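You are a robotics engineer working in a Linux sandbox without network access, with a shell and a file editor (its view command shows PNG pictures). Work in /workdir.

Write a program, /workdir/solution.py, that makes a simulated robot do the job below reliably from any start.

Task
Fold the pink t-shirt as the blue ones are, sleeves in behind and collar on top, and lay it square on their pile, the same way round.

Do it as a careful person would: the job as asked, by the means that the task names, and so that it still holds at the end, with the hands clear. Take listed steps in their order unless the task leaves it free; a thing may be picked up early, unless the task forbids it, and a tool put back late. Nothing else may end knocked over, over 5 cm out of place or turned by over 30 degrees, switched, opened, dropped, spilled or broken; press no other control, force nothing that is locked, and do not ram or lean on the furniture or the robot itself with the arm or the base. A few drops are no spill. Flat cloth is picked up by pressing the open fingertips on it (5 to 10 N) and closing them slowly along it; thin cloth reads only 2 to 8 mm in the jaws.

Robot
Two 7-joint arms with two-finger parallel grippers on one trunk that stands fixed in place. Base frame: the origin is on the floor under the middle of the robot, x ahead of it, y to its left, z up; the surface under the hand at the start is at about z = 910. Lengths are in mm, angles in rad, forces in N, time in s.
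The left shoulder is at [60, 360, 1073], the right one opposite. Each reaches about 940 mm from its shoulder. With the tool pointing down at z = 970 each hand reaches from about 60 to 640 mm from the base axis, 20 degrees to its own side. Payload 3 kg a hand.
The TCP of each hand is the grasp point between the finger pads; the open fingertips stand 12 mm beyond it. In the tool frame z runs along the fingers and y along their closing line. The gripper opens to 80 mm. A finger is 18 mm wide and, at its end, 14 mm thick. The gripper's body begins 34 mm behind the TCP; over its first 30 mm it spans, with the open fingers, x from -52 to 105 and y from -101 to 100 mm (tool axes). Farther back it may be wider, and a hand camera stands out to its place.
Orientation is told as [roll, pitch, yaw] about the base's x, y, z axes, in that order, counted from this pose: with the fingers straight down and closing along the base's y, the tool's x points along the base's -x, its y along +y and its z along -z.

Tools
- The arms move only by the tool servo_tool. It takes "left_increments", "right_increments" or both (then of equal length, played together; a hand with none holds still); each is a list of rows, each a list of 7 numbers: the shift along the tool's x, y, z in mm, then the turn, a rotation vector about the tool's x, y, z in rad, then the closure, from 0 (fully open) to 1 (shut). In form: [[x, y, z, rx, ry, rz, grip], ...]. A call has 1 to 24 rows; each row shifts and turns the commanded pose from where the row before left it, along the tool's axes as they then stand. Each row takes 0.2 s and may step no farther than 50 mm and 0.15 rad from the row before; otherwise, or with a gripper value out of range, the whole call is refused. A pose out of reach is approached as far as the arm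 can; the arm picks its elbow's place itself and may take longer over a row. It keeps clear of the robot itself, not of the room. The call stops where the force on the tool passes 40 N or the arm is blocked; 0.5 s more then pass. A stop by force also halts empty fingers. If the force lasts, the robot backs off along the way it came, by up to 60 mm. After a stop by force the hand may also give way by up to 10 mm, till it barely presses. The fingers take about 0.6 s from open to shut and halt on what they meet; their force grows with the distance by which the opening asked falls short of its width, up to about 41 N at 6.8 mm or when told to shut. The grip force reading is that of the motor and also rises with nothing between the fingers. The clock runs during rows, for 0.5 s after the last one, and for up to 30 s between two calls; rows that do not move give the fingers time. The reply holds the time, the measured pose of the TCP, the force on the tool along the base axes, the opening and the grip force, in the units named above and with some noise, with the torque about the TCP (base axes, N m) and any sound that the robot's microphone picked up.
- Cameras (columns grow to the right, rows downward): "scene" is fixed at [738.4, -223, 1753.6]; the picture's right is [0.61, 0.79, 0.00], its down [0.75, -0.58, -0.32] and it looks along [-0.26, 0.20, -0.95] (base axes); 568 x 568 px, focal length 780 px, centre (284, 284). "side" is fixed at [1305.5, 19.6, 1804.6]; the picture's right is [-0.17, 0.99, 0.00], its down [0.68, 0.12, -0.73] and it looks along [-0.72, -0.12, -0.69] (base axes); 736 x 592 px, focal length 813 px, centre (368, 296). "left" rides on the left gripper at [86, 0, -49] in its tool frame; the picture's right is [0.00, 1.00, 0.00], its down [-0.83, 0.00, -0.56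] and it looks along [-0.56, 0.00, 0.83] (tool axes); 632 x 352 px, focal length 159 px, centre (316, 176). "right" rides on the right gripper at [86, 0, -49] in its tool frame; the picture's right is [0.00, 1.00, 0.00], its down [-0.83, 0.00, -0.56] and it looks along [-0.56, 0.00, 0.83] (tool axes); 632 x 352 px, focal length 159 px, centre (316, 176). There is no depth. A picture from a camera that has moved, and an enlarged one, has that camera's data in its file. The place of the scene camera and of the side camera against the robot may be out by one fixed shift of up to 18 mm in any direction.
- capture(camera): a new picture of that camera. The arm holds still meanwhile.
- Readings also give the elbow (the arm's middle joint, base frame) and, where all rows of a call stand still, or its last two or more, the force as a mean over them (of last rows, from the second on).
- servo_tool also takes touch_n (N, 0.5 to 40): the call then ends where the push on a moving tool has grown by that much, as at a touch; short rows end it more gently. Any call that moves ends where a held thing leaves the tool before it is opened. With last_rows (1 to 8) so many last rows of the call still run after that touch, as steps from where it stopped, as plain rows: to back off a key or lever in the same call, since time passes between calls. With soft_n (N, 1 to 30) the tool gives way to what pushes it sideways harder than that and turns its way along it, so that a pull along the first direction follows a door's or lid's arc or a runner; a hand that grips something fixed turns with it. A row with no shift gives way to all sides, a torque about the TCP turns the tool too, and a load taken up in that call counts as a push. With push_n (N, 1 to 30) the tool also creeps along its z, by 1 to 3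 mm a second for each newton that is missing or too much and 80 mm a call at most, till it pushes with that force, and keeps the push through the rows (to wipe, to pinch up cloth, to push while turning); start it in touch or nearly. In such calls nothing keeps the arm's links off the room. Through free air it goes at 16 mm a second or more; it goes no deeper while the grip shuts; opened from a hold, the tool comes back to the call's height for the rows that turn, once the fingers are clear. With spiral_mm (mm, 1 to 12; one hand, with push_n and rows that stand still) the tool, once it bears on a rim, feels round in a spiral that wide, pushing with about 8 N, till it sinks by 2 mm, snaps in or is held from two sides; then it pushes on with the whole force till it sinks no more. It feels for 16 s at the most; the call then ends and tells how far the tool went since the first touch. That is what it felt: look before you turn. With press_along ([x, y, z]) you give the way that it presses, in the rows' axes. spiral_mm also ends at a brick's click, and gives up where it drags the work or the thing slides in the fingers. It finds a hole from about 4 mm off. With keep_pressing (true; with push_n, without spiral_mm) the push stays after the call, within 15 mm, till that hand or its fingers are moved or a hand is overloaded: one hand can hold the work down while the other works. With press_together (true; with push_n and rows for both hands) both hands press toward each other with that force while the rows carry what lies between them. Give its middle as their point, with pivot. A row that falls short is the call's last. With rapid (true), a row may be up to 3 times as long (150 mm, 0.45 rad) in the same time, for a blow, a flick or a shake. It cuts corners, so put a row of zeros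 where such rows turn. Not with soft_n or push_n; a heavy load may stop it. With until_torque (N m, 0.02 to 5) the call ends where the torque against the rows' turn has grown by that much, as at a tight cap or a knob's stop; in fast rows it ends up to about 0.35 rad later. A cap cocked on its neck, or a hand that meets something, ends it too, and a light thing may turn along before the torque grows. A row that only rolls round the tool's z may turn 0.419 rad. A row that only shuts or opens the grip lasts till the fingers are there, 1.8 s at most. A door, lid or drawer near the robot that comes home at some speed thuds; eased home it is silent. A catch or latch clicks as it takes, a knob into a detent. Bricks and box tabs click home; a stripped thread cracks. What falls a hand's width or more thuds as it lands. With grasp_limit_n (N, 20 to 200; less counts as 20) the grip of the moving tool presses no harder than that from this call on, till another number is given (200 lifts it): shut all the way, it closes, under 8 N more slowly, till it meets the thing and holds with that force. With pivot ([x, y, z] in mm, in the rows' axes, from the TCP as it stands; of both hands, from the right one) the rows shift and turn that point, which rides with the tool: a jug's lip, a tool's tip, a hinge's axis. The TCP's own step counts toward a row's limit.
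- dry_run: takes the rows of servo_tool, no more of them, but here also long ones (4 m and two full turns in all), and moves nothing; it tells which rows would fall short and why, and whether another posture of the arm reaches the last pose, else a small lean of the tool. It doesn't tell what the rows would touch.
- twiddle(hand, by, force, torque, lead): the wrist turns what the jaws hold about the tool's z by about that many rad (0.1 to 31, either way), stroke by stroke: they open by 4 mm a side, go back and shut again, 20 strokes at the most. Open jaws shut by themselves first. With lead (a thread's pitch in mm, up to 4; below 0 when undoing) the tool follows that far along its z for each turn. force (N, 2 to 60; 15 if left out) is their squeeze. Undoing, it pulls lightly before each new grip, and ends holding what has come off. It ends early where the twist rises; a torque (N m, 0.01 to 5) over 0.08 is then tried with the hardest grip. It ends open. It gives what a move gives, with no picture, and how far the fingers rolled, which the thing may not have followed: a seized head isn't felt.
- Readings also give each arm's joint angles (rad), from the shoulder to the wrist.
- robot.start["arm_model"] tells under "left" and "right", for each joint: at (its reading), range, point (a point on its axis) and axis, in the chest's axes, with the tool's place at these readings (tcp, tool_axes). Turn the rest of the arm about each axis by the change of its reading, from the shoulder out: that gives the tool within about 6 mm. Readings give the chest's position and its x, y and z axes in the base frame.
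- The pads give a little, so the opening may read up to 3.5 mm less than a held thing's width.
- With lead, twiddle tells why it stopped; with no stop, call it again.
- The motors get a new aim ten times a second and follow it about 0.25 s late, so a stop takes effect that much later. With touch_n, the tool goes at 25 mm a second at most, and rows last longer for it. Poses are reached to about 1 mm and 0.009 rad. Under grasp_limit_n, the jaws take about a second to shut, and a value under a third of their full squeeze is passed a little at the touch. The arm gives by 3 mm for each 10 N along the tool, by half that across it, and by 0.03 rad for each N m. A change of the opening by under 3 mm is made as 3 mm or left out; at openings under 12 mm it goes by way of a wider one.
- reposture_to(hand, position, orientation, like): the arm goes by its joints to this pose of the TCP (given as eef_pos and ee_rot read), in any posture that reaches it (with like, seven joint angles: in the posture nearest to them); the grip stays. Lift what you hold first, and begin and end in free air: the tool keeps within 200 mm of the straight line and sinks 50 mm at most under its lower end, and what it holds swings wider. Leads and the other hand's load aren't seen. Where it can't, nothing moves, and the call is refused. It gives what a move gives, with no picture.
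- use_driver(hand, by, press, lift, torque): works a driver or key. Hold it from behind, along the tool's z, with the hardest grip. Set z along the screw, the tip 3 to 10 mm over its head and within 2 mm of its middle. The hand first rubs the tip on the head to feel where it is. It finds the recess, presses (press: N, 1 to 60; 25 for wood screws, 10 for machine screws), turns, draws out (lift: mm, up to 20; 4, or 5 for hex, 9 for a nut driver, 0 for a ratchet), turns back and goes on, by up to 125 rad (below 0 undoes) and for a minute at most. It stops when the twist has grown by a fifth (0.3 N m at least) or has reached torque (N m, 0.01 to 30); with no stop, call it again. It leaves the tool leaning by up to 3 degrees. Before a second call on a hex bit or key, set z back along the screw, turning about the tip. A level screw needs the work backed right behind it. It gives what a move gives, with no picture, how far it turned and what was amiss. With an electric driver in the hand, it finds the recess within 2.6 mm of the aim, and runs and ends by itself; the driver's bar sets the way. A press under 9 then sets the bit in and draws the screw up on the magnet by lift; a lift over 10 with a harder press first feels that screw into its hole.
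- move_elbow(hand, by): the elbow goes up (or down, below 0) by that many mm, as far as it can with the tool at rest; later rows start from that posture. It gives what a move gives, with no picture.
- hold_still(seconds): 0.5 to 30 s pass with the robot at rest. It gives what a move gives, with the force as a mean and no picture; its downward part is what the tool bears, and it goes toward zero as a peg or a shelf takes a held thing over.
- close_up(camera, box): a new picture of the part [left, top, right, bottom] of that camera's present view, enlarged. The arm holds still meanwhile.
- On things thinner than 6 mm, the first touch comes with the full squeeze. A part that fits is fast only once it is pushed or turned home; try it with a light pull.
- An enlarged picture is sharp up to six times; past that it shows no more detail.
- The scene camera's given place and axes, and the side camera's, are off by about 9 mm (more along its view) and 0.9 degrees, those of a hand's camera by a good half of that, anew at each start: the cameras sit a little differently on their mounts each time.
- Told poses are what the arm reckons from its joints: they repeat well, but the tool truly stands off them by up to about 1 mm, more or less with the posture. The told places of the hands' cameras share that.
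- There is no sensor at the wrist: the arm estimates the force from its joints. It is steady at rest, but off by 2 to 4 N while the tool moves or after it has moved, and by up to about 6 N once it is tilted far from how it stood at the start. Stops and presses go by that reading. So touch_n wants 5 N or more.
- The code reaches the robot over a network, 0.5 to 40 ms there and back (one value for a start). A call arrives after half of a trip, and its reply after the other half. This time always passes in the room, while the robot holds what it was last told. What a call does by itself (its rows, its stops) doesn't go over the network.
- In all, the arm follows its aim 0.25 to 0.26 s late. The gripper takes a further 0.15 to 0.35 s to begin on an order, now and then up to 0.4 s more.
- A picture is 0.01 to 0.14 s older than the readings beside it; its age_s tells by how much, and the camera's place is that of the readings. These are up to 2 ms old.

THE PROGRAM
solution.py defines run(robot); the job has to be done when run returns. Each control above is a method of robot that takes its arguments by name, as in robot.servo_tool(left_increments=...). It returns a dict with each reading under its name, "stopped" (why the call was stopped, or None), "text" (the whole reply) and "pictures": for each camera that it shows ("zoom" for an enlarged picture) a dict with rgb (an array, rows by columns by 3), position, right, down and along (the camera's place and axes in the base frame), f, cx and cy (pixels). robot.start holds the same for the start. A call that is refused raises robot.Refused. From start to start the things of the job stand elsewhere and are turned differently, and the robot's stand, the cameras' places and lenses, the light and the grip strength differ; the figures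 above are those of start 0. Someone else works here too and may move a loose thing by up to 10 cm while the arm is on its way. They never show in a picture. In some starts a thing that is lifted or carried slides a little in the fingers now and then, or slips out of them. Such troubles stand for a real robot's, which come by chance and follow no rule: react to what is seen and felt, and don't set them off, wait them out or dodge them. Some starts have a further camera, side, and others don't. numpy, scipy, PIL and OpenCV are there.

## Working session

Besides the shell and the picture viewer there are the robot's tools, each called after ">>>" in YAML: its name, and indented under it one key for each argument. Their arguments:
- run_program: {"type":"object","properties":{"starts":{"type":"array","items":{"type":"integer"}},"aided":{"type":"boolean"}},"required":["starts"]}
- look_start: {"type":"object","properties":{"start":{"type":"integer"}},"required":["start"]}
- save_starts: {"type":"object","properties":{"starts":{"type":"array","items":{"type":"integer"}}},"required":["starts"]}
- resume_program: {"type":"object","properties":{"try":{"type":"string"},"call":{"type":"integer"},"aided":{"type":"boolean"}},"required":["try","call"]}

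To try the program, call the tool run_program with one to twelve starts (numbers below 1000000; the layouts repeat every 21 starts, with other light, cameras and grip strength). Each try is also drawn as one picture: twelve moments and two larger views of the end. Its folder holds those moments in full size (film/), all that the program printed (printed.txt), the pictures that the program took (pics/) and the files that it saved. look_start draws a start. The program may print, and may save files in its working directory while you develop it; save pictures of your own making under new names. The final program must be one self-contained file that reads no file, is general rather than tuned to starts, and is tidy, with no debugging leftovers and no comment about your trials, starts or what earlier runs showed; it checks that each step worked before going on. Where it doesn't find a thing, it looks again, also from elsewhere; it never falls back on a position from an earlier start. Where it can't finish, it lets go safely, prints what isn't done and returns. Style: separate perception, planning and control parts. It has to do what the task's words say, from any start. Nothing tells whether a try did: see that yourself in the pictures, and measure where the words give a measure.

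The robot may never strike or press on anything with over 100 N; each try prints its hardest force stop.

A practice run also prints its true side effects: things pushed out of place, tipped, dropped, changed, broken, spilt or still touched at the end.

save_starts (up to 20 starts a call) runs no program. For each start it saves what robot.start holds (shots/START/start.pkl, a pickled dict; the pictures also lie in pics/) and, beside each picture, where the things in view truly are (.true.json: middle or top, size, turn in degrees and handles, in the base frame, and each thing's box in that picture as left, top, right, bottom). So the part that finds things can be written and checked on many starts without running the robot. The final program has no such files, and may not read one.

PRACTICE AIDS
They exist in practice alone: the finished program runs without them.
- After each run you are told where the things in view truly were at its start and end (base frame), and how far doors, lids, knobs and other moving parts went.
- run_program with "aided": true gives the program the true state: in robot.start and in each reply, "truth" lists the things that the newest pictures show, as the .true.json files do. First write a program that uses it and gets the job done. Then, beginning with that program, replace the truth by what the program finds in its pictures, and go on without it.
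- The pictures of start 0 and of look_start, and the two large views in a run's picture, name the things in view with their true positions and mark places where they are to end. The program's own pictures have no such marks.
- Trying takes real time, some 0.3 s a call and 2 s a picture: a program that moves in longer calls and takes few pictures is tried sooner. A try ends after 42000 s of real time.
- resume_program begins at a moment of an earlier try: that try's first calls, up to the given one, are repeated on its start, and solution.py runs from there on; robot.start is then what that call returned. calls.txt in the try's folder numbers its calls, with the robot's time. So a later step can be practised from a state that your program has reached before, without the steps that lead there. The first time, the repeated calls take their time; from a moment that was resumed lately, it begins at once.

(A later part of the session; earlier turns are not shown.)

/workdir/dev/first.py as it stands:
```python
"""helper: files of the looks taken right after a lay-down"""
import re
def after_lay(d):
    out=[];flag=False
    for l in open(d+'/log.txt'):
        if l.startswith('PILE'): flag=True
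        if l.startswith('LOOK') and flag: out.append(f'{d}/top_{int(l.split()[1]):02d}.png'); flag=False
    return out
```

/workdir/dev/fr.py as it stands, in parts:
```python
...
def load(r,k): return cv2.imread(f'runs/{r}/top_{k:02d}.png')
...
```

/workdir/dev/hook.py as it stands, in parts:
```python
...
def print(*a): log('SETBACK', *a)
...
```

```bash
cd /workdir && cat src/2_planning.py src/3_control.py
```

```text
# ---------------------------------------------------------------- planning

SHOULDERS = {hand: np.array([60.0, 360.0 * side, 1073.0]) for hand, side in SIDE.items()}
UPPER_ARM, FOREARM, WRIST_OFFSET, WRIST_TO_TCP = 326.6, 392.8, 88.0, 207.0
CAMERA_ON_TOOL = np.array([86.0, 0.0, -49.0])
FINGERTIP = 12.0
HOVER = 80.0
TILTS = sorted(np.arange(-0.36, 0.61, 0.03), key=abs)
CLOSE_TILTS = {"left": -0.25, "right": -0.16}  # keep the wrists apart when the hands work side by side
PILE_TILTS = {"left": -0.14, "right": -0.2}

HEAP_AREA, OPEN_AREA = 36000.0, 95000.0
HEM_HOLD = 370.0  # where along the shirt a side is taken near the hem
HEM_FOLD, SLEEVE_FOLD = 86.0, 84.0  # the side folds' distance from the middle
SLEEVE_PULL = 20.0  # a sleeve is drawn this far toward the collar, which straightens the side
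WIDEST = 98.0  # what lies farther from the middle is a bulge
BRUSH_HEIGHT = 13.0
HEM_LANDING = 54.0  # the fingers bring the hem this near to the collar's tips
FOLD_CREEP = 17.0  # pinching the fold makes the collar's half longer by this
FOLD_FLOP = 42.0  # the pinched fold falls this far from the fingers
LANDING_TURN, LANDING_GAIN = -0.03, 0.8  # the packet is aimed against its usual skew and against the one seen


@dataclass
class Pose:
    """A goal for a hand; what is left out stays as it is."""
    position: np.ndarray = None
    axes: np.ndarray = None
    grip: float = None


def posture(hand, position, axes):
    """How far the wrist is from the shoulder at this pose, and how far the last joint is turned."""
    fingers = axes[:, 2]
    flange = position - WRIST_TO_TCP * fingers - SHOULDERS[hand]
    forearm = flange
    for _ in range(4):
        offset = unit(forearm - (forearm @ fingers) * fingers)
        wrist = flange - WRIST_OFFSET * offset
        span = np.linalg.norm(wrist)
        bend = np.arccos(np.clip((FOREARM ** 2 + span ** 2 - UPPER_ARM ** 2) / (2 * FOREARM * span), -1, 1))
        slope = np.arcsin(wrist[2] / span) - bend + 0.212
        forearm = at_height(unit(wrist[:2]) * np.cos(slope), np.sin(slope))
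    return span, SIDE[hand] * np.arctan2(np.cross(offset, axes[:, 0]) @ fingers, -offset @ axes[:, 0])


def in_reach(hand, position, axes):
    span, roll = posture(hand, position, axes)
    return 215 < span < 705 and abs(wrap(roll + 0.8)) < 2.45


def can_pinch(hand, point, axes, surface):
    position = at_height(point, surface + FINGERTIP)
    return in_reach(hand, position, axes) and in_reach(hand, position - HOVER * axes[:, 2], axes)


def reaching_out(hand, position, axes, span=685):
    """The pose with the fingers swung away from the shoulder, or toward it, as far as the reach demands."""
    hinge = np.cross(unit(at_height(position - SHOULDERS[hand], 0)), UP) * np.sign(posture(hand, position, axes)[0] - 400)
    for swing in np.arange(0, 1.2, 0.03):
        swung = rotation(hinge * swing) @ axes
        if 218 < posture(hand, position, swung)[0] < span:
            break
    return Pose(position, swung)


def plan_pinch(hand, point, closing, surface, camera=None, lean=0.0, onward=()):
    """A pose to pinch at a point, closing about along a heading, or None if it or an onward point is out of reach."""
    options = []
    for turn, flip in itertools.product((0, 0.25, -0.25, 0.5, -0.5), (1, -1)):
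        side = closing + turn + flip * np.pi / 2
        if camera is None or np.cos(side - camera) > -0.2:
            options += [(abs(tilt - lean) + 0.5 * abs(turn) - 0.1 * np.cos(side), side, tilt) for tilt in TILTS]
    for _, side, tilt in sorted(options):
        if all(can_pinch(hand, spot, tool(side, tilt), surface) for spot in (point, *onward)):
            return Pose(at_height(point, surface + FINGERTIP), tool(side, tilt))
    return None


def scooping(outward, roll):
    """The turn that lowers the outer finger at an edge of the cloth."""
    return rotation(at_height(left_of(outward), 0) * roll)


def plan_close_pinches(points, closing, surface, roll=0.0):
    """Poses for two hands side by side, cameras outward and wrists leaning apart, or None."""
    line = points["left"] - points["right"]
    for rolled in (roll, roll / 2, 0.0):
        lean, options = scooping(direction(closing), rolled), []
        for turn in (0, 0.15, -0.15, 0.3, -0.3, 0.45, -0.45):
            sides = {hand: closing + turn + side * np.pi / 2 for hand, side in SIDE.items()}
            gap = line @ direction(sides["left"])
            choices = [[(tilt, axes) for tilt in TILTS for axes in [lean @ tool(sides[hand], tilt)]
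                        if can_pinch(hand, points[hand], axes, surface)] for hand in HANDS]
            for (left, left_axes), (right, right_axes) in itertools.product(*choices):
                wrists = gap - 280 * (left + right)
                if gap > 112 and wrists > 232:
                    cost = left ** 2 + 1.5 * right ** 2 + turn ** 2 + max(0.0, 254 - wrists) / 150
                    options.append((cost, left_axes, right_axes))
        if options:
            best = min(options, key=lambda option: option[0])[1:]
            return {hand: Pose(at_height(points[hand], surface + FINGERTIP + 4), axes) for hand, axes in zip(HANDS, best)}
    return None


def plan_lookout(hand, point, height):
    """A pose that puts the hand's camera as nearly above a point as the arm allows."""
    axes = tool(0, 0.55)
    camera = at_height(point, height)
    camera[0] = max(camera[0], 500)
    while posture(hand, camera - axes @ CAMERA_ON_TOOL, axes)[0] > 685:
        camera[:2] += 10 * unit(SHOULDERS[hand][:2] - camera[:2])
    return Pose(camera - axes @ CAMERA_ON_TOOL, axes, 0.0)


def parking(hand):
    return Pose(np.array([430.0, 430.0 * SIDE[hand] - 90, 1250.0]), tool(SIDE[hand] * np.pi / 2), 0.6)


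def plan_arc(start, end, rise):
    """Points of half an ellipse from one place over to another."""
    turns = np.linspace(0, np.pi, 11)[1:]
    return [start + (end - start) * (1 - np.cos(turn)) / 2 + UP * rise * np.sin(turn) for turn in turns]


def plan_swing(hand, start, goal, rise):
    """Poses along such an arc, turning evenly."""
    arc = plan_arc(start.position, goal.position, rise)
    return [reaching_out(hand, point, blend(hand, start.axes, goal.axes, k / len(arc))) for k, point in enumerate(arc, 1)]


def is_near(pose, pinch):
    """Whether cloth taken at a pinch still lies on the table enough to be put back."""
    shift = pose.position - pinch.position
    return shift[2] < 200 and np.linalg.norm(shift[:2]) < 400


class Room:
    """The free part of the table."""

    def __init__(self, edge, pile, cardboard):
        self.edge, self.pile, self.cardboard = edge, pile, cardboard
        taken = cv2.fillConvexPoly(np.zeros(MAP_SHAPE, np.uint8), to_pixels(pile.corners()).astype(np.int32), 1)
        from_pile = cv2.distanceTransform(1 - taken, cv2.DIST_L2, 5)
        from_cardboard = cv2.distanceTransform((~cardboard).astype(np.uint8), cv2.DIST_L2, 5)
        self.space = np.minimum(from_pile - 35, from_cardboard)
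        self.left_limit = pile.corners()[:, 1].max()

    def clearance(self, points, overhang=0.0):
        points = np.asarray(points, float).reshape(-1, 2)
        on_table = np.minimum(self.edge.local(points)[:, 0] + overhang, self.left_limit - points[:, 1])
        return np.minimum(on_table, sample(self.space, points))

    def is_free(self, spot):
        """Whether the fingers can press on the table at a spot."""
        return self.pile.beyond(spot) > 40 and self.edge.local(spot)[0] > 5 and spot[1] < self.left_limit

    def suits(self, frame):
        """Whether a flat shirt can be folded where it lies."""
        hem = {hand: frame.at(SHIRT_LENGTH - 15, 69 * side) for hand, side in SIDE.items()}
        return (abs(wrap(frame.heading - 0.4)) < 0.4 and self.clearance(frame.world(SHIRT[[0, 9, 10]]), 25).min() > 0
                and plan_close_pinches(hem, frame.heading, NOMINAL_TABLE) is not None)

    def work_place(self):
        """Where the shirt is best laid out: clear of everything and within both hands' reach."""
        rim = resample(SHIRT, 25)
        needs = [("left", (410, 70), 775), ("right", (410, -70), 775), ("left", (20, 70), 770),
                 ("left", (400, 140), 830), ("right", (400, -140), 830)]
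        places = []
        for heading, ahead, y in itertools.product(np.arange(0.2, 0.71, 0.05), range(24, 200, 6), range(-450, 60, 10)):
            frame = Frame(self.edge.at(ahead, y - self.edge.origin[1]), heading)
            cramped = sum(weight * max(0.0, 14 - self.clearance(frame.world(rim), overhang).min())
                          for weight, overhang in ((4, 14), (1.5, 0)))
            far = max(distance(frame.world(place), SHOULDERS[hand][:2]) - reach for hand, place, reach in needs)
            places.append((cramped + max(2.5 * far, far, -30) + 200 * abs(heading - 0.42) + 0.05 * abs(y + 150), frame))
        return min(places, key=lambda place: place[0])[1]


def spreading_steps(cloth, done, room, place):
    """Steps toward a flat shirt after those done, the best first: their names, and where on the outline to take the cloth.

    Laying the shirt from one end smooths the other end; hanging it from a side opens the folds along that side.
    One that lies on its back is laid crosswise, so that laying it from its hem turns it over.
    """
    if room.pile.is_under(cloth):
        return
    hem, collar = find_hem(cloth), find_collar(cloth)
    last, is_open = done[-1] if done else None, cloth.area > OPEN_AREA
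    was_laid = last in ("shoulders", "hem")
    if was_laid and is_open and cloth.flower() is not None:
        yield "crosswise", left_side(cloth, place)
    if not was_laid or cloth.area > 0.9 * OPEN_AREA:
        from_collar = collar and has_open_shoulders(cloth, collar)
        hem_turn = {"shoulders": 0.0, "crosswise": np.pi / 2}.get(last)
        if is_open and hem_turn is not None:
            yield "hem", hem or far_corners(cloth, Frame(place.origin, place.heading + hem_turn))
        if is_open and hem and done[-3:] != ["hem"] * 3:
            if not from_collar or (ShirtFit(cloth).body_is_flat and done[-2:] != ["hem"] * 2):
                yield "hem", hem
        if from_collar:
            yield "shoulders", (collar[1] - 135, collar[1] + 135)
        if hem and last != "hem":
            yield "hem", hem
    if cloth.area < HEAP_AREA and done[-2:] != ["pull"] * 2:
        yield "pull", rank_corners(cloth)
    ends = near_corners(cloth, place)
    if np.ptp(place.local(cloth.outline[list(ends)])[:, 1]) > 210 and done[-3:] != ["side"] * 3:
        yield "side", ends


def plan_spreading(cloth, done, tried, room, place):
    """The best step that has not been tried too often in vain. Hanging the shirt by a corner is always left."""
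    for step, holds in spreading_steps(cloth, done, room, place):
        if tried.count(step) < 3:
            return step, holds
    return "hang", list(np.roll(rank_corners(cloth), -(tried.count("hang") // 2)))


def crowded_hand(spots):
    """The hand that would come too near the other's forearm at these spots, or None."""
    gaps = {hand: distance(np.linspace(SHOULDERS[OTHER[hand]][:2], spots[OTHER[hand]]), spots[hand]).min() for hand in HANDS}
    return min(gaps, key=gaps.get) if min(gaps.values()) < 135 else None


def plan_landing(pile, turn):
    """The frame along which the packet is laid on the pile, turned about its fold."""
    fold = Frame(pile.frame.at(1 - pile.length / 2), pile.frame.heading + turn)
    return Frame(fold.at(pile.length / 2), fold.heading)


def plan_draw(hand, place, surface):
    """Poses that lay a shirt, hanging from one hand, across the work place toward that hand's side."""
    first, last = {"left": (-110, 190), "right": (170, -260)}[hand]
    return [reaching_out(hand, at_height(place.at(170, across), surface + rise), tool(place.heading + np.pi))
            for across, rise in ((first, 500), (last, 25))]


def plan_pull(cloth, corner, room, surface):
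    """Hand, pinch and goal for dragging a corner out of a heap onto free table, or None."""
    tip = cloth.point(corner)
    outward = cloth.outward(corner, 20)
    spot = tip - 22 * outward
    away = angle_of(tip - cloth.centre)
    goals = [(abs(room.edge.local(goal)[0] - 190) + 2 * (355 - length), goal)
             for length in (355, 300, 245) for turn in np.arange(-0.9, 0.91, 0.1)
             for goal in [cloth.centre + length * direction(away + turn)]
             if distance(goal, tip) > 90 and room.clearance(np.linspace(spot, goal, 12)[3:]).min() > 25]
    for hand in sorted(HANDS, key=lambda hand: distance(spot, SHOULDERS[hand][:2])):
        pinch = plan_pinch(hand, spot, angle_of(outward), surface)
        for _, goal in sorted(goals, key=lambda item: item[0]) if pinch else []:
            turn = np.clip(wrap(angle_of(goal - spot) - angle_of(outward)), -0.9, 0.9)
            axes = tool(camera_side(pinch.axes) + turn)
            if can_pinch(hand, goal, axes, surface):
                return hand, pinch, Pose(at_height(goal, surface), axes)
    return None


def plan_side_fold(cloth, frame, side):
    """What one side of the face-down shirt needs next, as a name and the point on its outline, or None."""
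    stations = np.arange(30.0, 401.0, 5)
    edges = edge_offsets(cloth, frame, stations)
    reach = edges[side]
    at_hem = stations == HEM_HOLD
    if reach[at_hem][0] > 122:
        return "hem", frame.at(HEM_HOLD, SIDE[side] * reach[at_hem][0])
    local = frame.local(cloth.outline) * [1, SIDE[side]]
    if reach[stations < 190].max() > 125:
        along, across = local[np.where(local[:, 0] < 190, local @ [-0.35, 1], -np.inf).argmax()]
        return "sleeve", frame.at(along + 8, SIDE[side] * across)
    excess = np.minimum(reach - WIDEST, reach + edges[OTHER[side]] - 2 * WIDEST + 2)
    if excess.max() > 0:
        bulge = np.clip(np.average(stations, weights=np.maximum(excess - excess.max() + 6, 0)), 60, 385)
        return "bulge", frame.at(bulge, SIDE[side] * reach[np.abs(stations - bulge) < 45].max())
    return None


def plan_side_pinch(side, spot, closing, surface, goal):
    """The hand and pose that do best at a side of the shirt: upright, and closing along the given heading."""
    options = [(hand, plan_pinch(hand, spot, closing, surface, onward=[goal])) for hand in (side, OTHER[side])]
    return min((option for option in options if option[1]), default=None,
               key=lambda option: round(option[1].axes[2, 2] - 0.3 * abs(option[1].axes[:2, 1] @ direction(closing)), 2))


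def plan_fetch(cloth, index, hand, least, room, surface):
    """Hand, pinch and goal for dragging a part of the outline, by some least way, to where the given hand gets at it."""
    wanted = cloth.point(index)
    toward = unit(np.array([380.0, 300.0 * SIDE[hand]]) - wanted)
    length = np.clip(1.15 * (distance(wanted, SHOULDERS[hand][:2]) - 750), least, 260)
    leading = max((1, -1), key=lambda way: cloth.point(index + 50 * way) @ toward)
    for offset, helper in itertools.product(range(50, 500, 30), (OTHER[hand], hand)):
        outward = cloth.outward(index + leading * offset)
        spot = cloth.point(index + leading * offset) - 12 * outward
        pinch = plan_pinch(helper, spot, angle_of(outward), surface)
        if pinch and room.is_free(spot) and room.is_free(spot + length * toward):
            return helper, pinch, reaching_out(helper, at_height(spot + length * toward, surface), pinch.axes)
    return None


class Carry:
    """Poses for two hands that hold an edge of the cloth stretched across a frame."""

    def __init__(self, pinches, frame, width=None, tilts=CLOSE_TILTS):
        line = (pinches["left"].position - pinches["right"].position)[:2]
        self.frame, self.width = frame, width or np.linalg.norm(line)
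        turn = frame.heading - (angle_of(line) - np.pi / 2)
        if self.width < 200:
            self.axes = {hand: tool(frame.heading + side * np.pi / 2, tilts[hand]) for hand, side in SIDE.items()}
        else:
            lean = at_height(frame.axes[0], 0) * max(0.0, 270 - self.width) / 560
            self.axes = {hand: rotation(-SIDE[hand] * lean) @ tool(camera_side(pose.axes) + turn) for hand, pose in pinches.items()}

    def through(self, *stations):
        """Goals for both hands, from pairs of the distance along the frame and the height."""
        return {hand: [reaching_out(hand, at_height(self.frame.at(along, side * self.width / 2), z), self.axes[hand])
                       for along, z in stations] for hand, side in SIDE.items()}


# ----------------------------------------------------------------- control

PINCH_PUSH = 7.0


class Arms:
    """Moves, pinches and pictures."""

    def __init__(self, robot):
        self.robot = robot
        self.state = robot.start
        self.grip = {hand: 0.0 for hand in HANDS}
        self.mounts = {hand: np.zeros(6) for hand in HANDS}
        self.pinched = {}

    def pose(self, hand):
        position = np.array(self.state[hand + "_eef_pos"], float)
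        return Pose(position, orientation(*self.state[hand + "_ee_rot"]), self.grip[hand])

    def holds(self, hand, thickness=0.8):
        return self.grip[hand] > 0.9 and self.state[hand + "_width"] > thickness

    def picture(self, hand, box=None):
        if box is None:
            data = self.robot.capture(camera=hand)["pictures"][hand]
        else:
            data = self.robot.close_up(camera=hand, box=[int(edge) for edge in box])["pictures"]["zoom"]
        return Picture(hand, data, self.mounts[hand])

    def follow(self, tracks, **options):
        """Run through one pose a row for each hand."""
        for first in range(0, max(map(len, tracks.values())), 24):
            rows = {}
            for hand, track in tracks.items():
                part = track[first:first + 24]
                rows[hand + "_increments"] = [
                    [*map(float, before.axes.T @ (after.position - before.position)),
                     *map(float, Rotation.from_matrix(before.axes.T @ after.axes).as_rotvec()), float(after.grip)]
                    for before, after in zip([self.pose(hand)] + part, part)]
                self.grip[hand] = part[-1].grip
            try:
                self.state = self.robot.servo_tool(**rows, **options)
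            except self.robot.Refused as reason:
                raise Setback(f"a move was refused: {reason}") from None
            if self.state["stopped"]:
                raise Setback(f"a move was stopped: {self.state['stopped']}")
            if any(distance(self.pose(hand).position, track[first:first + 24][-1].position) > 35 for hand, track in tracks.items()):
                raise FellShort("a move fell short")

    def move(self, goals, step=45.0, **options):
        """Move the hands together, in straight lines through their goals, by at most step a row."""
        turn_step = 0.13
        if step > 45:
            turn_step, options = min(0.4, step / 300), dict(options, rapid=True)
        routes = {hand: route if isinstance(route, list) else [route] for hand, route in goals.items()}
        tracks = {hand: [self.pose(hand)] for hand in routes}
        for stage in zip(*routes.values()):
            legs, count = {}, 1
            for hand, goal in zip(routes, stage):
                start = tracks[hand][-1]
                end = Pose(**{name: getattr(start, name) if value is None else value for name, value in vars(goal).items()})
                turns = [blend(hand, start.axes, end.axes, share) for share in np.linspace(0, 1, 5)]
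                turn = 4 * max(Rotation.from_matrix(a.T @ b).magnitude() for a, b in zip(turns, turns[1:]))
                count = max(count, int(np.ceil(max(distance(start.position, end.position) / step, turn / turn_step))))
                legs[hand] = start, end
            for hand, (start, end) in legs.items():
                tracks[hand] += [Pose(start.position + (end.position - start.position) * share,
                                      blend(hand, start.axes, end.axes, share),
                                      start.grip + (end.grip - start.grip) * share)
                                 for share in np.arange(1, count + 1) / count]
        self.follow({hand: track[1:] for hand, track in tracks.items()}, **options)

    def carry(self, goals, step=45.0):
        """Move with cloth in the fingers, and check that it is still there."""
        self.move(goals, step)
        if not all(self.holds(hand) for hand in goals):
            raise Setback("the cloth slipped out of the fingers")

    def hover(self, pinches, opening):
        """Bring the open hands over their pinches from above; an idle hand gets out of the way."""
        grip = 1 - opening / 80
        above = {hand: Pose(pose.position - HOVER * pose.axes[:, 2], pose.axes, grip) for hand, pose in pinches.items()}
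        routes = {hand: [parking(hand)] * 2 for hand in HANDS}
        for hand, pose in above.items():
            aside = [0, 50 * SIDE[hand] * (len(pinches) - 1), 70]
            routes[hand] = [reaching_out(hand, pose.position + aside, pose.axes), pose]
        try:
            self.move(routes, step=90)
        except FellShort:
            self.move({hand: route[-1] for hand, route in routes.items()})

    def pinch(self, pinches, drift):
        """From the hover, press the open fingertips on the cloth and close them while the hands drift."""
        self.pinched = {}
        self.move({hand: Pose(pose.position + 8 * UP, pose.axes) for hand, pose in pinches.items()}, step=25)
        self.follow({hand: [self.pose(hand)] * 3 for hand in pinches}, push_n=PINCH_PUSH)
        try:
            self.follow({hand: self.closing(hand, 8, drift) for hand in pinches}, push_n=PINCH_PUSH)
        except Setback:
            # Cloth that buckles between the fingers can pass for a lost grip and end the call.
            self.follow({hand: self.closing(hand, 1, (0.0, 0.0)) for hand in pinches}, push_n=PINCH_PUSH)
        self.pinched = {hand: self.pose(hand) for hand in pinches}
        if not all(self.holds(hand) for hand in pinches):
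            raise Setback("the fingers closed on nothing")

    def closing(self, hand, rows, drift):
        """A track that shuts the fingers over so many rows. A hair of motion keeps each row to its usual length."""
        now = self.pose(hand)
        return [Pose(now.position + at_height(drift, 0) * min(1, k / rows) + 0.8 * (k % 2) * now.axes[:, 0],
                     now.axes, now.grip + (1 - now.grip) * min(1, (k + 1) / rows)) for k in range(rows + 3)]

    def release(self, hands, sweep=(0.0, 0.0)):
        """Open the fingers, brush the edge that they held flat by the sweep, and rise."""
        routes, self.pinched = {}, {}
        for hand in hands:
            now = self.pose(hand)
            wobble = [Pose(now.position + 0.8 * k * now.axes[:, 0], grip=0.6) for k in (1, 0, 1, 0)]
            swept = now.position + at_height(sweep, 0.1 * np.linalg.norm(sweep))
            way = ((now.position + swept) / 2, swept, swept - 45 * now.axes[:, 2], swept - 45 * now.axes[:, 2] + 45 * UP)
            routes[hand] = wobble + [reaching_out(hand, point, now.axes, 703) for point in way]
        if routes:
            self.move(routes)
```

```bash
cd /workdir && cat dev/hook.py dev/var.py; ls runs | tail -30; ls dev
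```

```text
# ---- development hook (not part of the final program)
import pickle as _pk, time as _tm, sys as _sy, traceback as _tb
_LOG = open('log.txt', 'w'); _T0 = _tm.time(); _S = dict(n=0, k=0, truth=None)
def log(*a): _LOG.write(' '.join(map(str, a)) + '\n'); _LOG.flush()
def _slip(f, kw):
    spec = _S.get('slip')
    fr = _sy._getframe(1); names = []
    while fr: names.append(fr.f_code.co_name); fr = fr.f_back
    if not spec or spec[0] not in names or 'carry' not in names or 'drag' in names: return f(**kw)
    _S['hits'] = _S.get('hits', 0) + 1
    if _S['hits'] != spec[1]: return f(**kw)
    hand = spec[2] if spec[2] + '_increments' in kw else OTHER[spec[2]]
    f(**{k: v[:max(1, int(len(v) * spec[3]))] if k.endswith('increments') else v for k, v in kw.items()})
    f(**{hand + '_increments': [[0] * 6 + [0.4]] * 5}); rep = dict(f(**{hand + '_increments': [[0] * 6 + [1.0]] * 4}))
    rep['stopped'] = 'INJECTED slip'; return rep
class _Spy:
    def __init__(s, r): s._r = r; s.start = r.start; s.Refused = r.Refused; _S['truth'] = r.start.get('truth')
    def __getattr__(s, name):
        f = getattr(s._r, name)
        def call(**kw):
            rep = _slip(f, kw) if name == 'servo_tool' else f(**kw); _S['n'] += 1
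            if rep.get('truth'): _S['truth'] = rep['truth']
            if name not in ('capture', 'close_up'):
                fr = _sy._getframe(1); names = []
                while fr: names.append(fr.f_code.co_name); fr = fr.f_back
                tag = '/'.join([x for x in names if x not in ('follow', 'move', 'run', '_run', 'wrapped', '<module>', 'main')][:2][::-1])
                extra = [l for l in rep['text'].split('\n') if not l.startswith(('t:', 'left_', 'right_', 'chest', 'left joints', 'right joints'))]
                log(f"{_S['n']}[{tag}] t={rep['t']:.1f} w={_tm.time()-_T0:.0f} {rep['stopped'] or ''}", *[f"|{h[0]} {np.int_(np.round(rep[h+'_eef_pos'])).tolist()} F{np.int_(np.round(rep[h+'_wrist_force'])).tolist()} {rep[h+'_width']}" for h in HANDS], extra or '')
            return rep
        return call
def _wrap(cls, name, after):
    f = getattr(cls, name)
    def wrapped(self, *a, **k):
        r = f(self, *a, **k); after(self, r, a); return r
    setattr(cls, name, wrapped)
def _seen(job, cloth, a):
    _S['k'] += 1; k = _S['k']
    cv2.imwrite(f'top_{k:02d}.png', np.clip(cloth.view[..., ::-1], 0, 255).astype('u1'))
    _pk.dump(dict(truth=_S['truth'], pile=(job.pile.frame.origin, job.pile.frame.heading, job.pile.length, job.pile.width, job.pile.flower), place=(job.place.origin, job.place.heading), call=_S['n'], table=job.table, top=job.pile_top, mounts=job.arms.mounts), open(f'top_{k:02d}.pkl', 'wb'))
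    fit = ShirtFit(cloth)
    if _tm.time() - _T0 > _S.get('cap', 1e9): raise GiveUp('wall cap')
    t = [t for t in _S['truth'] or [] if 'pink' in t['name']]
    log(f'LOOK {k} call {_S["n"]} area {cloth.area:.0f} collar {bool(find_collar(cloth))} hem {bool(find_hem(cloth))} flat {bool(fit.is_flat)}', {n: int(v) for n, v in fit.misses.items()}, fit.sleeve_reach, *[(x['lies_open'], x['top_z']) for x in t])
def snap(job):
    _S['s'] = _S.get('s', 0) + 1
    for cam in ('left', 'right', 'side' if 'side' in job.arms.robot.start['pictures'] else 'scene'):
        cv2.imwrite(f"snap{_S['s']}_{cam[0]}.png", job.arms.robot.capture(camera=cam)['pictures'][cam]['rgb'][..., ::-1])
_wrap(Job, 'look_at_shirt', _seen)
_wrap(Job, 'survey_room', lambda j, r, a: log('ROOM', j.table, j.pile_top, j.pile, 'edge', j.room.edge, 'place', j.place))
def _still(self, point, view, _f=Cloth.is_still_at):
    near = point + np.array(list(itertools.product(range(-48, 49, 4), repeat=2))); depth = sample(self.depth, near)
    pink = sample(pink_pixels(view).astype(np.uint8), near) > 0.5; ok = _f(self, point, view)
    log('STILL', ok, round(pink[depth > 8].mean(), 2), round(pink[depth < -20].mean(), 2) if (depth < -20).any() else None)
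    if not ok: cv2.imwrite(f'still_{_S["n"]}.png', np.clip(view[..., ::-1], 0, 255).astype('u1'))
    return ok
Cloth.is_still_at = _still
def _moved(view, pile, _f=moved_pile):
    seen = find_pile(view); r = _f(view, pile); cv2.imwrite(f'pile_{_S["n"]}.png', np.clip(view[..., ::-1], 0, 255).astype('u1'))
    log('PILE', seen and (pile.frame.local(seen.frame.world(seen.flower)) - pile.flower).round(1), seen and round(seen.frame.heading - pile.frame.heading, 3), r); return r
moved_pile = _moved
def print(*a): log('SETBACK', *a)
_wrap(Job, 'take_packet', lambda j, r, a: log('LENGTH', r[2]))
_wrap(Job, 'put_on_pile', lambda j, r, a: snap(j))
def _check(self, _f=Job.check_result):
    try: _f(self); log('RESULT good')
    except Setback as e: log('RESULT', e); _S['redo'] = False; raise
    if _S.get('redo'): _S['redo'] = False; raise Setback('FORCED')
Job.check_result = _check
def _suits(self, frame, _f=Room.suits):
    if _S.get('over') == 1: _S['over'] = 2; return False
    return _f(self, frame)
Room.suits = _suits
def _offset(views, frame, _f=hanging_offset):
    r = _f(views, frame); log('OFFSET', _S['n'], round(r, 1))
    for h, v in views.items(): cv2.imwrite(f'land_{_S["n"]}_{h[0]}.png', np.clip(v[..., ::-1], 0, 255).astype('u1'))
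    return r
hanging_offset = _offset
def _plan(*a, _f=plan_spreading):
    r = _f(*a)
    if _S.get('over') == 2: _S['over'] = 0; r = 'crosswise', left_side(a[0], a[-1])
    log('STEP', r[0]); return r
plan_spreading = _plan
_real_run = run
def run(robot):
    if 'variant' in globals(): variant(robot)
    try: _real_run(_Spy(robot))
    except Exception: log(_tb.format_exc()); raise
def variant(robot):
    t = robot.start['truth']
    key = [int([x for x in t if n in x['name']][0]['centre'][0]) for n in ('pink', 'blue')]
    L = [[701, 497], [603, 429], [658, 424], [691, 461], [570, 501], [677, 435], [613, 480], [701, 471], [681, 542], [566, 426], [571, 457], [667, 407], [700, 468], [621, 516], [678, 418], [668, 454], [662, 464], [610, 458], [717, 536], [626, 458]]
    k = min(range(20), key=lambda i: abs(L[i][0] - key[0]) + abs(L[i][1] - key[1]))
    V = {k: dict(redo=True) for k in (3, 5, 6, 7, 10, 11, 15, 16, 0)}
    V.update({14: dict(over=1), 17: dict(over=1), 18: dict(over=1)})
    _S.update(V.get(k, {}), cap=6600)
    log('VARIANT', k, V.get(k))
019_start30
019_start31
019_start32
019_start34
019_start36
019_start37
020_start22
020_start25
020_start29
020_start33
020_start35
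020_start38
020_start39
020_start40
020_start42
020_start44
020_start51
020_start55
021_start45
021_start47
021_start48
021_start49
021_start52
021_start53
021_start56
021_start57
021_start58
021_start59
021_start60
021_start63
chk.py
e1.py
e2.py
e3.py
e4.py
e5.py
e6.py
e7.py
e8.py
e9.py
end.py
fin.py
first.py
fr.py
geo.py
hb.py
hg.py
hook.py
kin.py
ld.py
lib0.py
lib1.py
lib2.py
mock.py
mont.py
pk.py
pp.py
probe.py
seq.py
st.py
sum.sh
t1.py
t2.py
t3.py
t4.py
t5.py
t6.py
tops.py
var.py
why.sh
```

```bash
cd /workdir && cat dev/end.py dev/pk.py dev/fin.py dev/hb.py; python3 dev/end.py 021 5 1.0
```

```text
"""end.py RUN COLS SCALE [starts]: last top view in the pile's frame (collar up), with the pile's true box"""
import sys,pickle,glob,re
from first import after_lay
exec(''.join(open(f'src/{n}.py').read() for n in('0_head','1_perception')))
run,cols,sc=sys.argv[1],int(sys.argv[2]),float(sys.argv[3]); o=[]
ds=[f'runs/{run}_start{s}' for s in sys.argv[4:]] or sorted(glob.glob(f'runs/{run}_start*'),key=lambda d:int(d.split('start')[1]))
for d,f in [(d,f) for d in ds for f in after_lay(d)]:
    p=pickle.load(open(f[:-4]+'.pkl','rb')); F=Frame(*p['pile'][:2])
    U,V=np.meshgrid(np.arange(150,-150,-sc),np.arange(170,-160,-sc)); P=to_pixels(F.world(np.dstack([V,U]))).astype('f4')
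    w=cv2.remap(cv2.imread(f),P[...,0],P[...,1],1); px=lambda v,u:(int((150-u)/sc),int((170-v)/sc))
    for a in(1,-1):
        for b in(1,-1):
            x,y=px(114.5*a,94.5*b); cv2.line(w,(x,y),(x+15*b,y),(0,255,0),1); cv2.line(w,(x,y),(x,y+15*a),(0,255,0),1)
    t=[t for t in p['truth'] or [] if 'pink' in t['name']]
    if t:
        for nm,q in zip('HHSSN',t[0].get('own_corners',t[0].get('corners'))+[t[0]['neck']]): cv2.putText(w,f'{nm}',px(*F.local(q[:2])),0,.35,(0,255,255))
    cv2.putText(w,d[5:].replace('_start','s')+(f" top {t[0]['top_z']:.0f}" if t else ''),(2,12),0,.45,(0,255,255)); o.append(w)
o+=[o[0]*0]*(-len(o)%cols); cv2.imwrite('tmp/a.png',np.vstack([np.hstack(o[k:k+cols]) for k in range(0,len(o),cols)]))
"""pk.py RUN..: the packet on the table before the lay-down, pinches, and the result"""
import sys,pickle,glob,re
from first import after_lay
exec(''.join(open(f'src/{n}.py').read() for n in('0_head','1_perception')))
o=[];sc=1.5
for run in sys.argv[1:]:
  for d in sorted(glob.glob(f'runs/{run}_start*'),key=lambda d:int(d.split('start')[1])):
    for f in after_lay(d)[:1]:
      k=int(f[-6:-4]); p=pickle.load(open(f[:-4]+'.pkl','rb')); q=pickle.load(open(f'{d}/top_{k-1:02d}.pkl','rb'))
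      L=[l for l in open(d+'/log.txt') if re.match(r'\d+\[',l) and q['call']<int(l.split('[')[0])<p['call']]
      pin=[l for l in L if 'pinch]' in l.split(' ')[0]][-1]
      pts=[(np.array(eval(m),float),float(w)) for m,w in re.findall(r'\|[lr] (\[[^]]*\]) F\[[^]]*\] ([\d.]+)',pin)]
      im=cv2.imread(f'{d}/top_{k-1:02d}.png'); c=find_cloth(im[...,::-1].astype('f4'),pink_pixels)
      s=find_cloth(cv2.imread(f'{d}/top_{k-2:02d}.png')[...,::-1].astype('f4'),pink_pixels)
      F0=Frame(*q['place']); col=find_collar(s); F0=align_to_sides(s,col[0] if col else F0,60,380)
      pk=measure_packet(c,F0.heading); F=Frame(pk.frame.origin,F0.heading)
      P=Packet(Frame(*p['pile'][:2]),*p['pile'][2:4]); r=measure_packet(find_cloth(cv2.imread(f)[...,::-1].astype('f4'),pink_pixels),P.frame.heading)
      t=[t for t in q['truth'] if 'pink' in t['name']][0]; S=np.array(t['own_corners'])[2:,:2]
      a,b=F.local(pts[0][0][:2]),F.local(pts[1][0][:2])
      print(d[5:].replace('_start','s'),'res deg %.1f'%np.degrees(r.frame.heading-P.frame.heading),P.frame.local(r.frame.origin).round(),'L %.0f/%.0f'%(pk.length,r.length),'pk deg %.1f'%np.degrees(pk.frame.heading-F.heading),'pinch',a.round(),b.round(),'line deg %.1f'%np.degrees(np.arctan2(b[0]-a[0],a[1]-b[1])),'w',pts[0][1],pts[1][1],'neck',F.local(t['neck'][:2]).round(),'z',pts[0][0][2],pts[1][0][2])
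      U,V=np.meshgrid(np.arange(130,-130,-sc),np.arange(140,-140,-sc)); M=to_pixels(F.world(np.dstack([V,U]))).astype('f4'); w=cv2.remap(im,M[...,0],M[...,1],1)
      for v in(a,b): cv2.circle(w,(int((130-v[1])/sc),int((140-v[0])/sc)),3,(0,255,255),-1)
      cv2.putText(w,d[5:].replace('_start','s')+' %.0f'%np.degrees(r.frame.heading-P.frame.heading),(2,12),0,.45,(0,255,255)); o.append(w)
cols=7; o+=[o[0]*0]*(-len(o)%cols); cv2.imwrite('tmp/a.png',np.vstack([np.hstack(o[k:k+cols]) for k in range(0,len(o),cols)]))
"""fin.py RUN..: final packet measures (pile frame moved as the truth says)"""
import sys,pickle,glob
from first import after_lay
exec(''.join(open(f'src/{n}.py').read() for n in('0_head','1_perception')))
for run in sys.argv[1:]:
  for d,f in [(d,f) for d in sorted(glob.glob(f'runs/{run}_start*'),key=lambda d:int(d.split('start')[1])) for f in after_lay(d)]:
    p=pickle.load(open(f[:-4]+'.pkl','rb')); P=Packet(Frame(*p['pile'][:2]),*p['pile'][2:4],np.array(p['pile'][4]) if len(p['pile'])>4 else np.array([-48.,0]))
    c=find_cloth(cv2.imread(f)[...,::-1].astype('f4'),pink_pixels)
    if c is None: continue
    k=measure_packet(c,P.frame.heading); b=[t for t in p['truth'] or [] if 'blue' in t['name']]
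    T=Frame(np.array(b[0]['centre'][:2]),np.radians(b[0]['yaw']+90)) if b else P.frame
    if not np.isfinite(k.width): print(d,'inf'); continue
    top=[t['top_z'] for t in p['truth'] or [] if 'pink' in t['name']]
    print(d[5:].replace('_start','s'),f'{k.length:.0f}x{k.width:.0f} off',T.local(k.frame.origin).round().astype(int),f'{np.degrees(k.frame.heading-T.heading):.0f}deg pile',P.frame.local(T.origin).round().astype(int),f'out {k.beyond(c.outline).max():.0f} fill {c.area/k.length/k.width:.2f} fl',None if k.flower is None else (k.flower-[k.length/2,0]).round().astype(int),f'cr {creased_share(c,k):.3f}',*top,[x[:12] for x in packet_faults(c,P)])
"""hem corners (truth) across the frame: flat shirt, strip, table packet, on the pile"""
import sys,pickle,glob,re
from first import after_lay
exec(''.join(open(f'src/{n}.py').read() for n in('0_head','1_perception')))
R=[]
for run in sys.argv[1:]:
  for d in sorted(glob.glob(f'runs/{run}_start*'),key=lambda d:int(d.split('start')[1])):
    for f in after_lay(d)[:1]:
      k=int(f[-6:-4]); ld=lambda k:pickle.load(open(f'{d}/top_{k:02d}.pkl','rb')); T=lambda k:[t for t in ld(k)['truth'] if 'pink' in t['name']][0]
      s=find_cloth(cv2.imread(f'{d}/top_{k-2:02d}.png')[...,::-1].astype('f4'),pink_pixels); col=find_collar(s); F0=align_to_sides(s,col[0] if col else Frame(*ld(k)['place']),60,380)
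      P=Frame(*ld(k)['pile'][:2]); row=[]
      for kk,F in((k-2,F0),(k-1,F0),(k,P)):
          t=T(kk); H=F.local(np.array(t['own_corners'])[:2,:2]); H=H[np.argsort(-H[:,1])]; N=F.local(t['neck'][:2])
          row+=[H[0,1]-N[1],H[1,1]-N[1],abs(H[0,0]-N[0]),abs(H[1,0]-N[0])]
      R.append(row); print(d[5:].replace('_start','s'),np.int_(np.round(row)).reshape(3,4).tolist())
R=np.array(R); print(R.mean(0).round().reshape(3,4),R.std(0).round().reshape(3,4))
```

View /workdir/tmp/a.png

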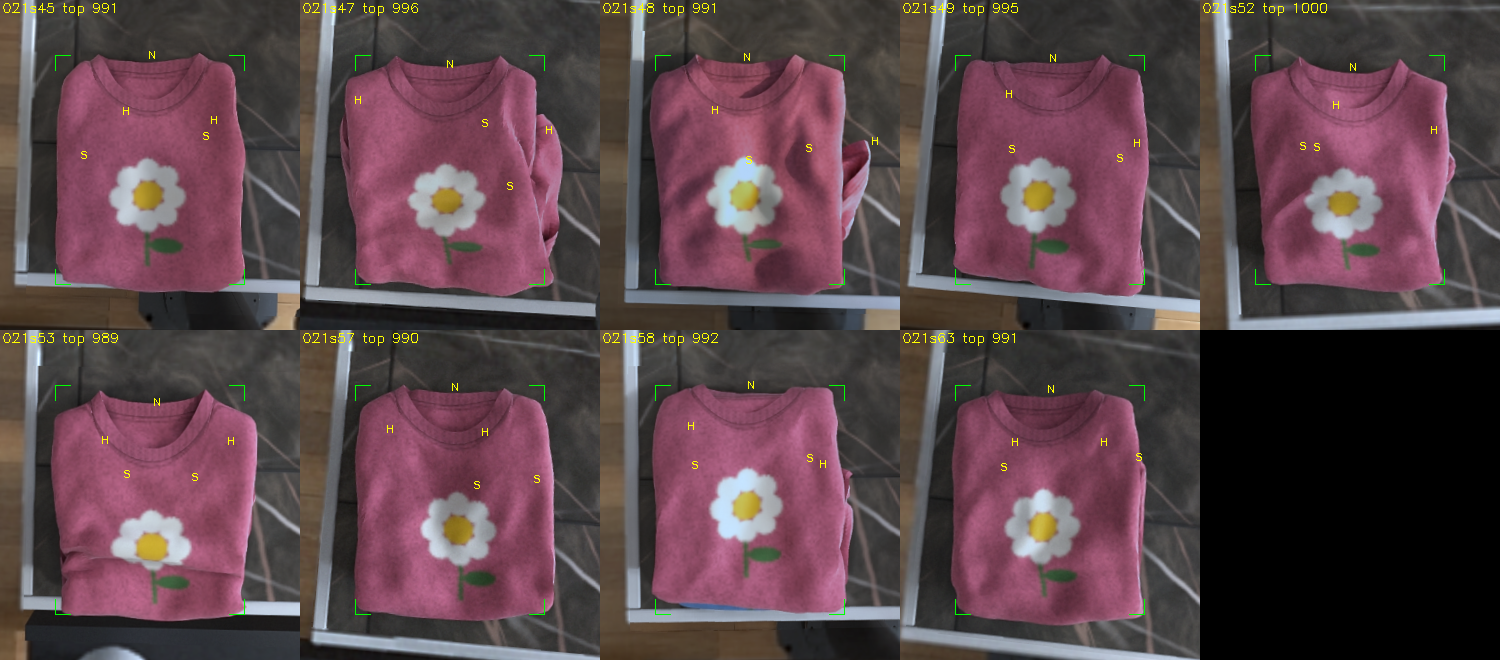

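```bash
cd /workdir && ls -d runs/015* runs/016* runs/017*; ls runs/016_start*/ | head -40; grep -n "def variant" -A45 $(ls -d runs/016_start* | head -1)/solution.py | head -120
```

```text
runs/015_start0
runs/015_start1
runs/015_start2
runs/015_start3
runs/015_start4
runs/015_start5
runs/016_start0
runs/016_start1
runs/016_start10
runs/016_start11
runs/016_start18
runs/016_start2
runs/016_start3
runs/016_start4
runs/016_start5
runs/016_start6
runs/016_start8
runs/016_start9
runs/017_start0
runs/017_start1
runs/017_start10
runs/017_start11
runs/017_start18
runs/017_start2
runs/017_start3
runs/017_start4
runs/017_start5
runs/017_start6
runs/017_start8
runs/017_start9
runs/016_start0/:
calls.txt
film
film.png
log.txt
pics
printed.txt
snap1_l.png
snap1_r.png
snap1_s.png
snap2_l.png
snap2_r.png
snap2_s.png
snap3_l.png
snap3_r.png
snap3_s.png
snap4_l.png
snap4_r.png
snap4_s.png
snap5_l.png
snap5_r.png
snap5_s.png
snap6_l.png
snap6_r.png
snap6_s.png
solution.py
top_01.pkl
top_01.png
top_02.pkl
top_02.png
top_03.pkl
top_03.png
top_04.pkl
top_04.png
top_05.pkl
top_05.png
top_06.pkl
top_06.png
top_07.pkl
top_07.png
1201:def variant(robot):
1202-    x = int([t for t in robot.start['truth'] if 'pink' in t['name']][0]['centre'][0])
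1203-    k = [701, 603, 658, 691, 570, 677, 613, 681, 566, 571, 667, 717].index(x)
1204-    V = [dict(carry='T2', roll=0.1),
1205-         dict(carry='T2', roll=0.0, body=385),
1206-         dict(carry='T1', roll=0.15, bite=48, hem_at=10),
1207-         dict(carry='T2', roll=0.15, bite=36, body=355),
1208-         dict(carry='T1', roll=0.25, bite=55, hem_at=10),
1209-         dict(carry='T2', roll=0.1, bite=50, gap=76),
1210-         dict(carry='T1', roll=0.15, bite=55, hem_at=10, anchored=0, push=10),
1211-         dict(carry='T2', roll=0.1, hem_half=76, sweep=25),
1212-         dict(carry='T5', roll=0.0, bite=40, gap=76),
1213-         dict(carry='T2', roll=0.05, anchored=0, hem_half=78, body=385),
1214-         dict(carry='T1', roll=0.2, bite=42, hem_at=0),
1215-         dict(carry='T1', roll=0.12, bite=62, hem_at=15, push=12)]
1216-    TUNE.update(V[k])
1217-    log('TUNE', TUNE)
```

```bash
cd /workdir && python3 - <<'E'
import pickle
p=pickle.load(open('runs/021_start48/top_06.pkl','rb'))
for t in p['truth']: print(t)
E
cat runs/021_start45/printed.txt | tail -20; ls runs/021_start45
```

```text
{'name': 'pink t-shirt', 'centre': [569.0, -193.0, 920.0], 'corners': [[369.0, -202.0, 916.0], [449.0, -354.0, 911.0], [796.0, -168.0, 913.0], [749.0, -28.0, 925.0]], 'top_z': 949.0, 'own_corners': [[737.0, -90.0, 922.0], [738.0, -114.0, 924.0], [514.0, -273.0, 945.0], [503.0, -219.0, 938.0]], 'lies_open': 0.51, 'neck': [403.0, -277.0, 912.0]}
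{'name': 'folded blue t-shirt', 'centre': [480.0, 157.0, 941.0], 'size': [189.0, 229.0, 21.0], 'yaw': -88.0, 'tilt': 0, 'foot_top_z': [931.0, 952.0]}
{'name': 'folded blue t-shirt', 'centre': [490.0, 162.0, 920.0], 'size': [189.0, 229.0, 21.0], 'yaw': -91.0, 'tilt': 0, 'foot_top_z': [908.0, 932.0]}
calls.txt
film
film.png
land_167_l.png
land_167_r.png
log.txt
pics
pile_165.png
printed.txt
snap1_l.png
snap1_r.png
snap1_s.png
solution.py
top_01.pkl
top_01.png
top_02.pkl
top_02.png
top_03.pkl
top_03.png
top_04.pkl
top_04.png
top_05.pkl
top_05.png
top_06.pkl
top_06.png
top_07.pkl
top_07.png
top_08.pkl
top_08.png
top_09.pkl
top_09.png
top_10.pkl
top_10.png
top_11.pkl
top_11.png
top_12.pkl
top_12.png
top_13.pkl
top_13.png
top_14.pkl
top_14.png
top_15.pkl
top_15.png
top_16.pkl
top_16.png
top_17.pkl
top_17.png
top_18.pkl
top_18.png
```

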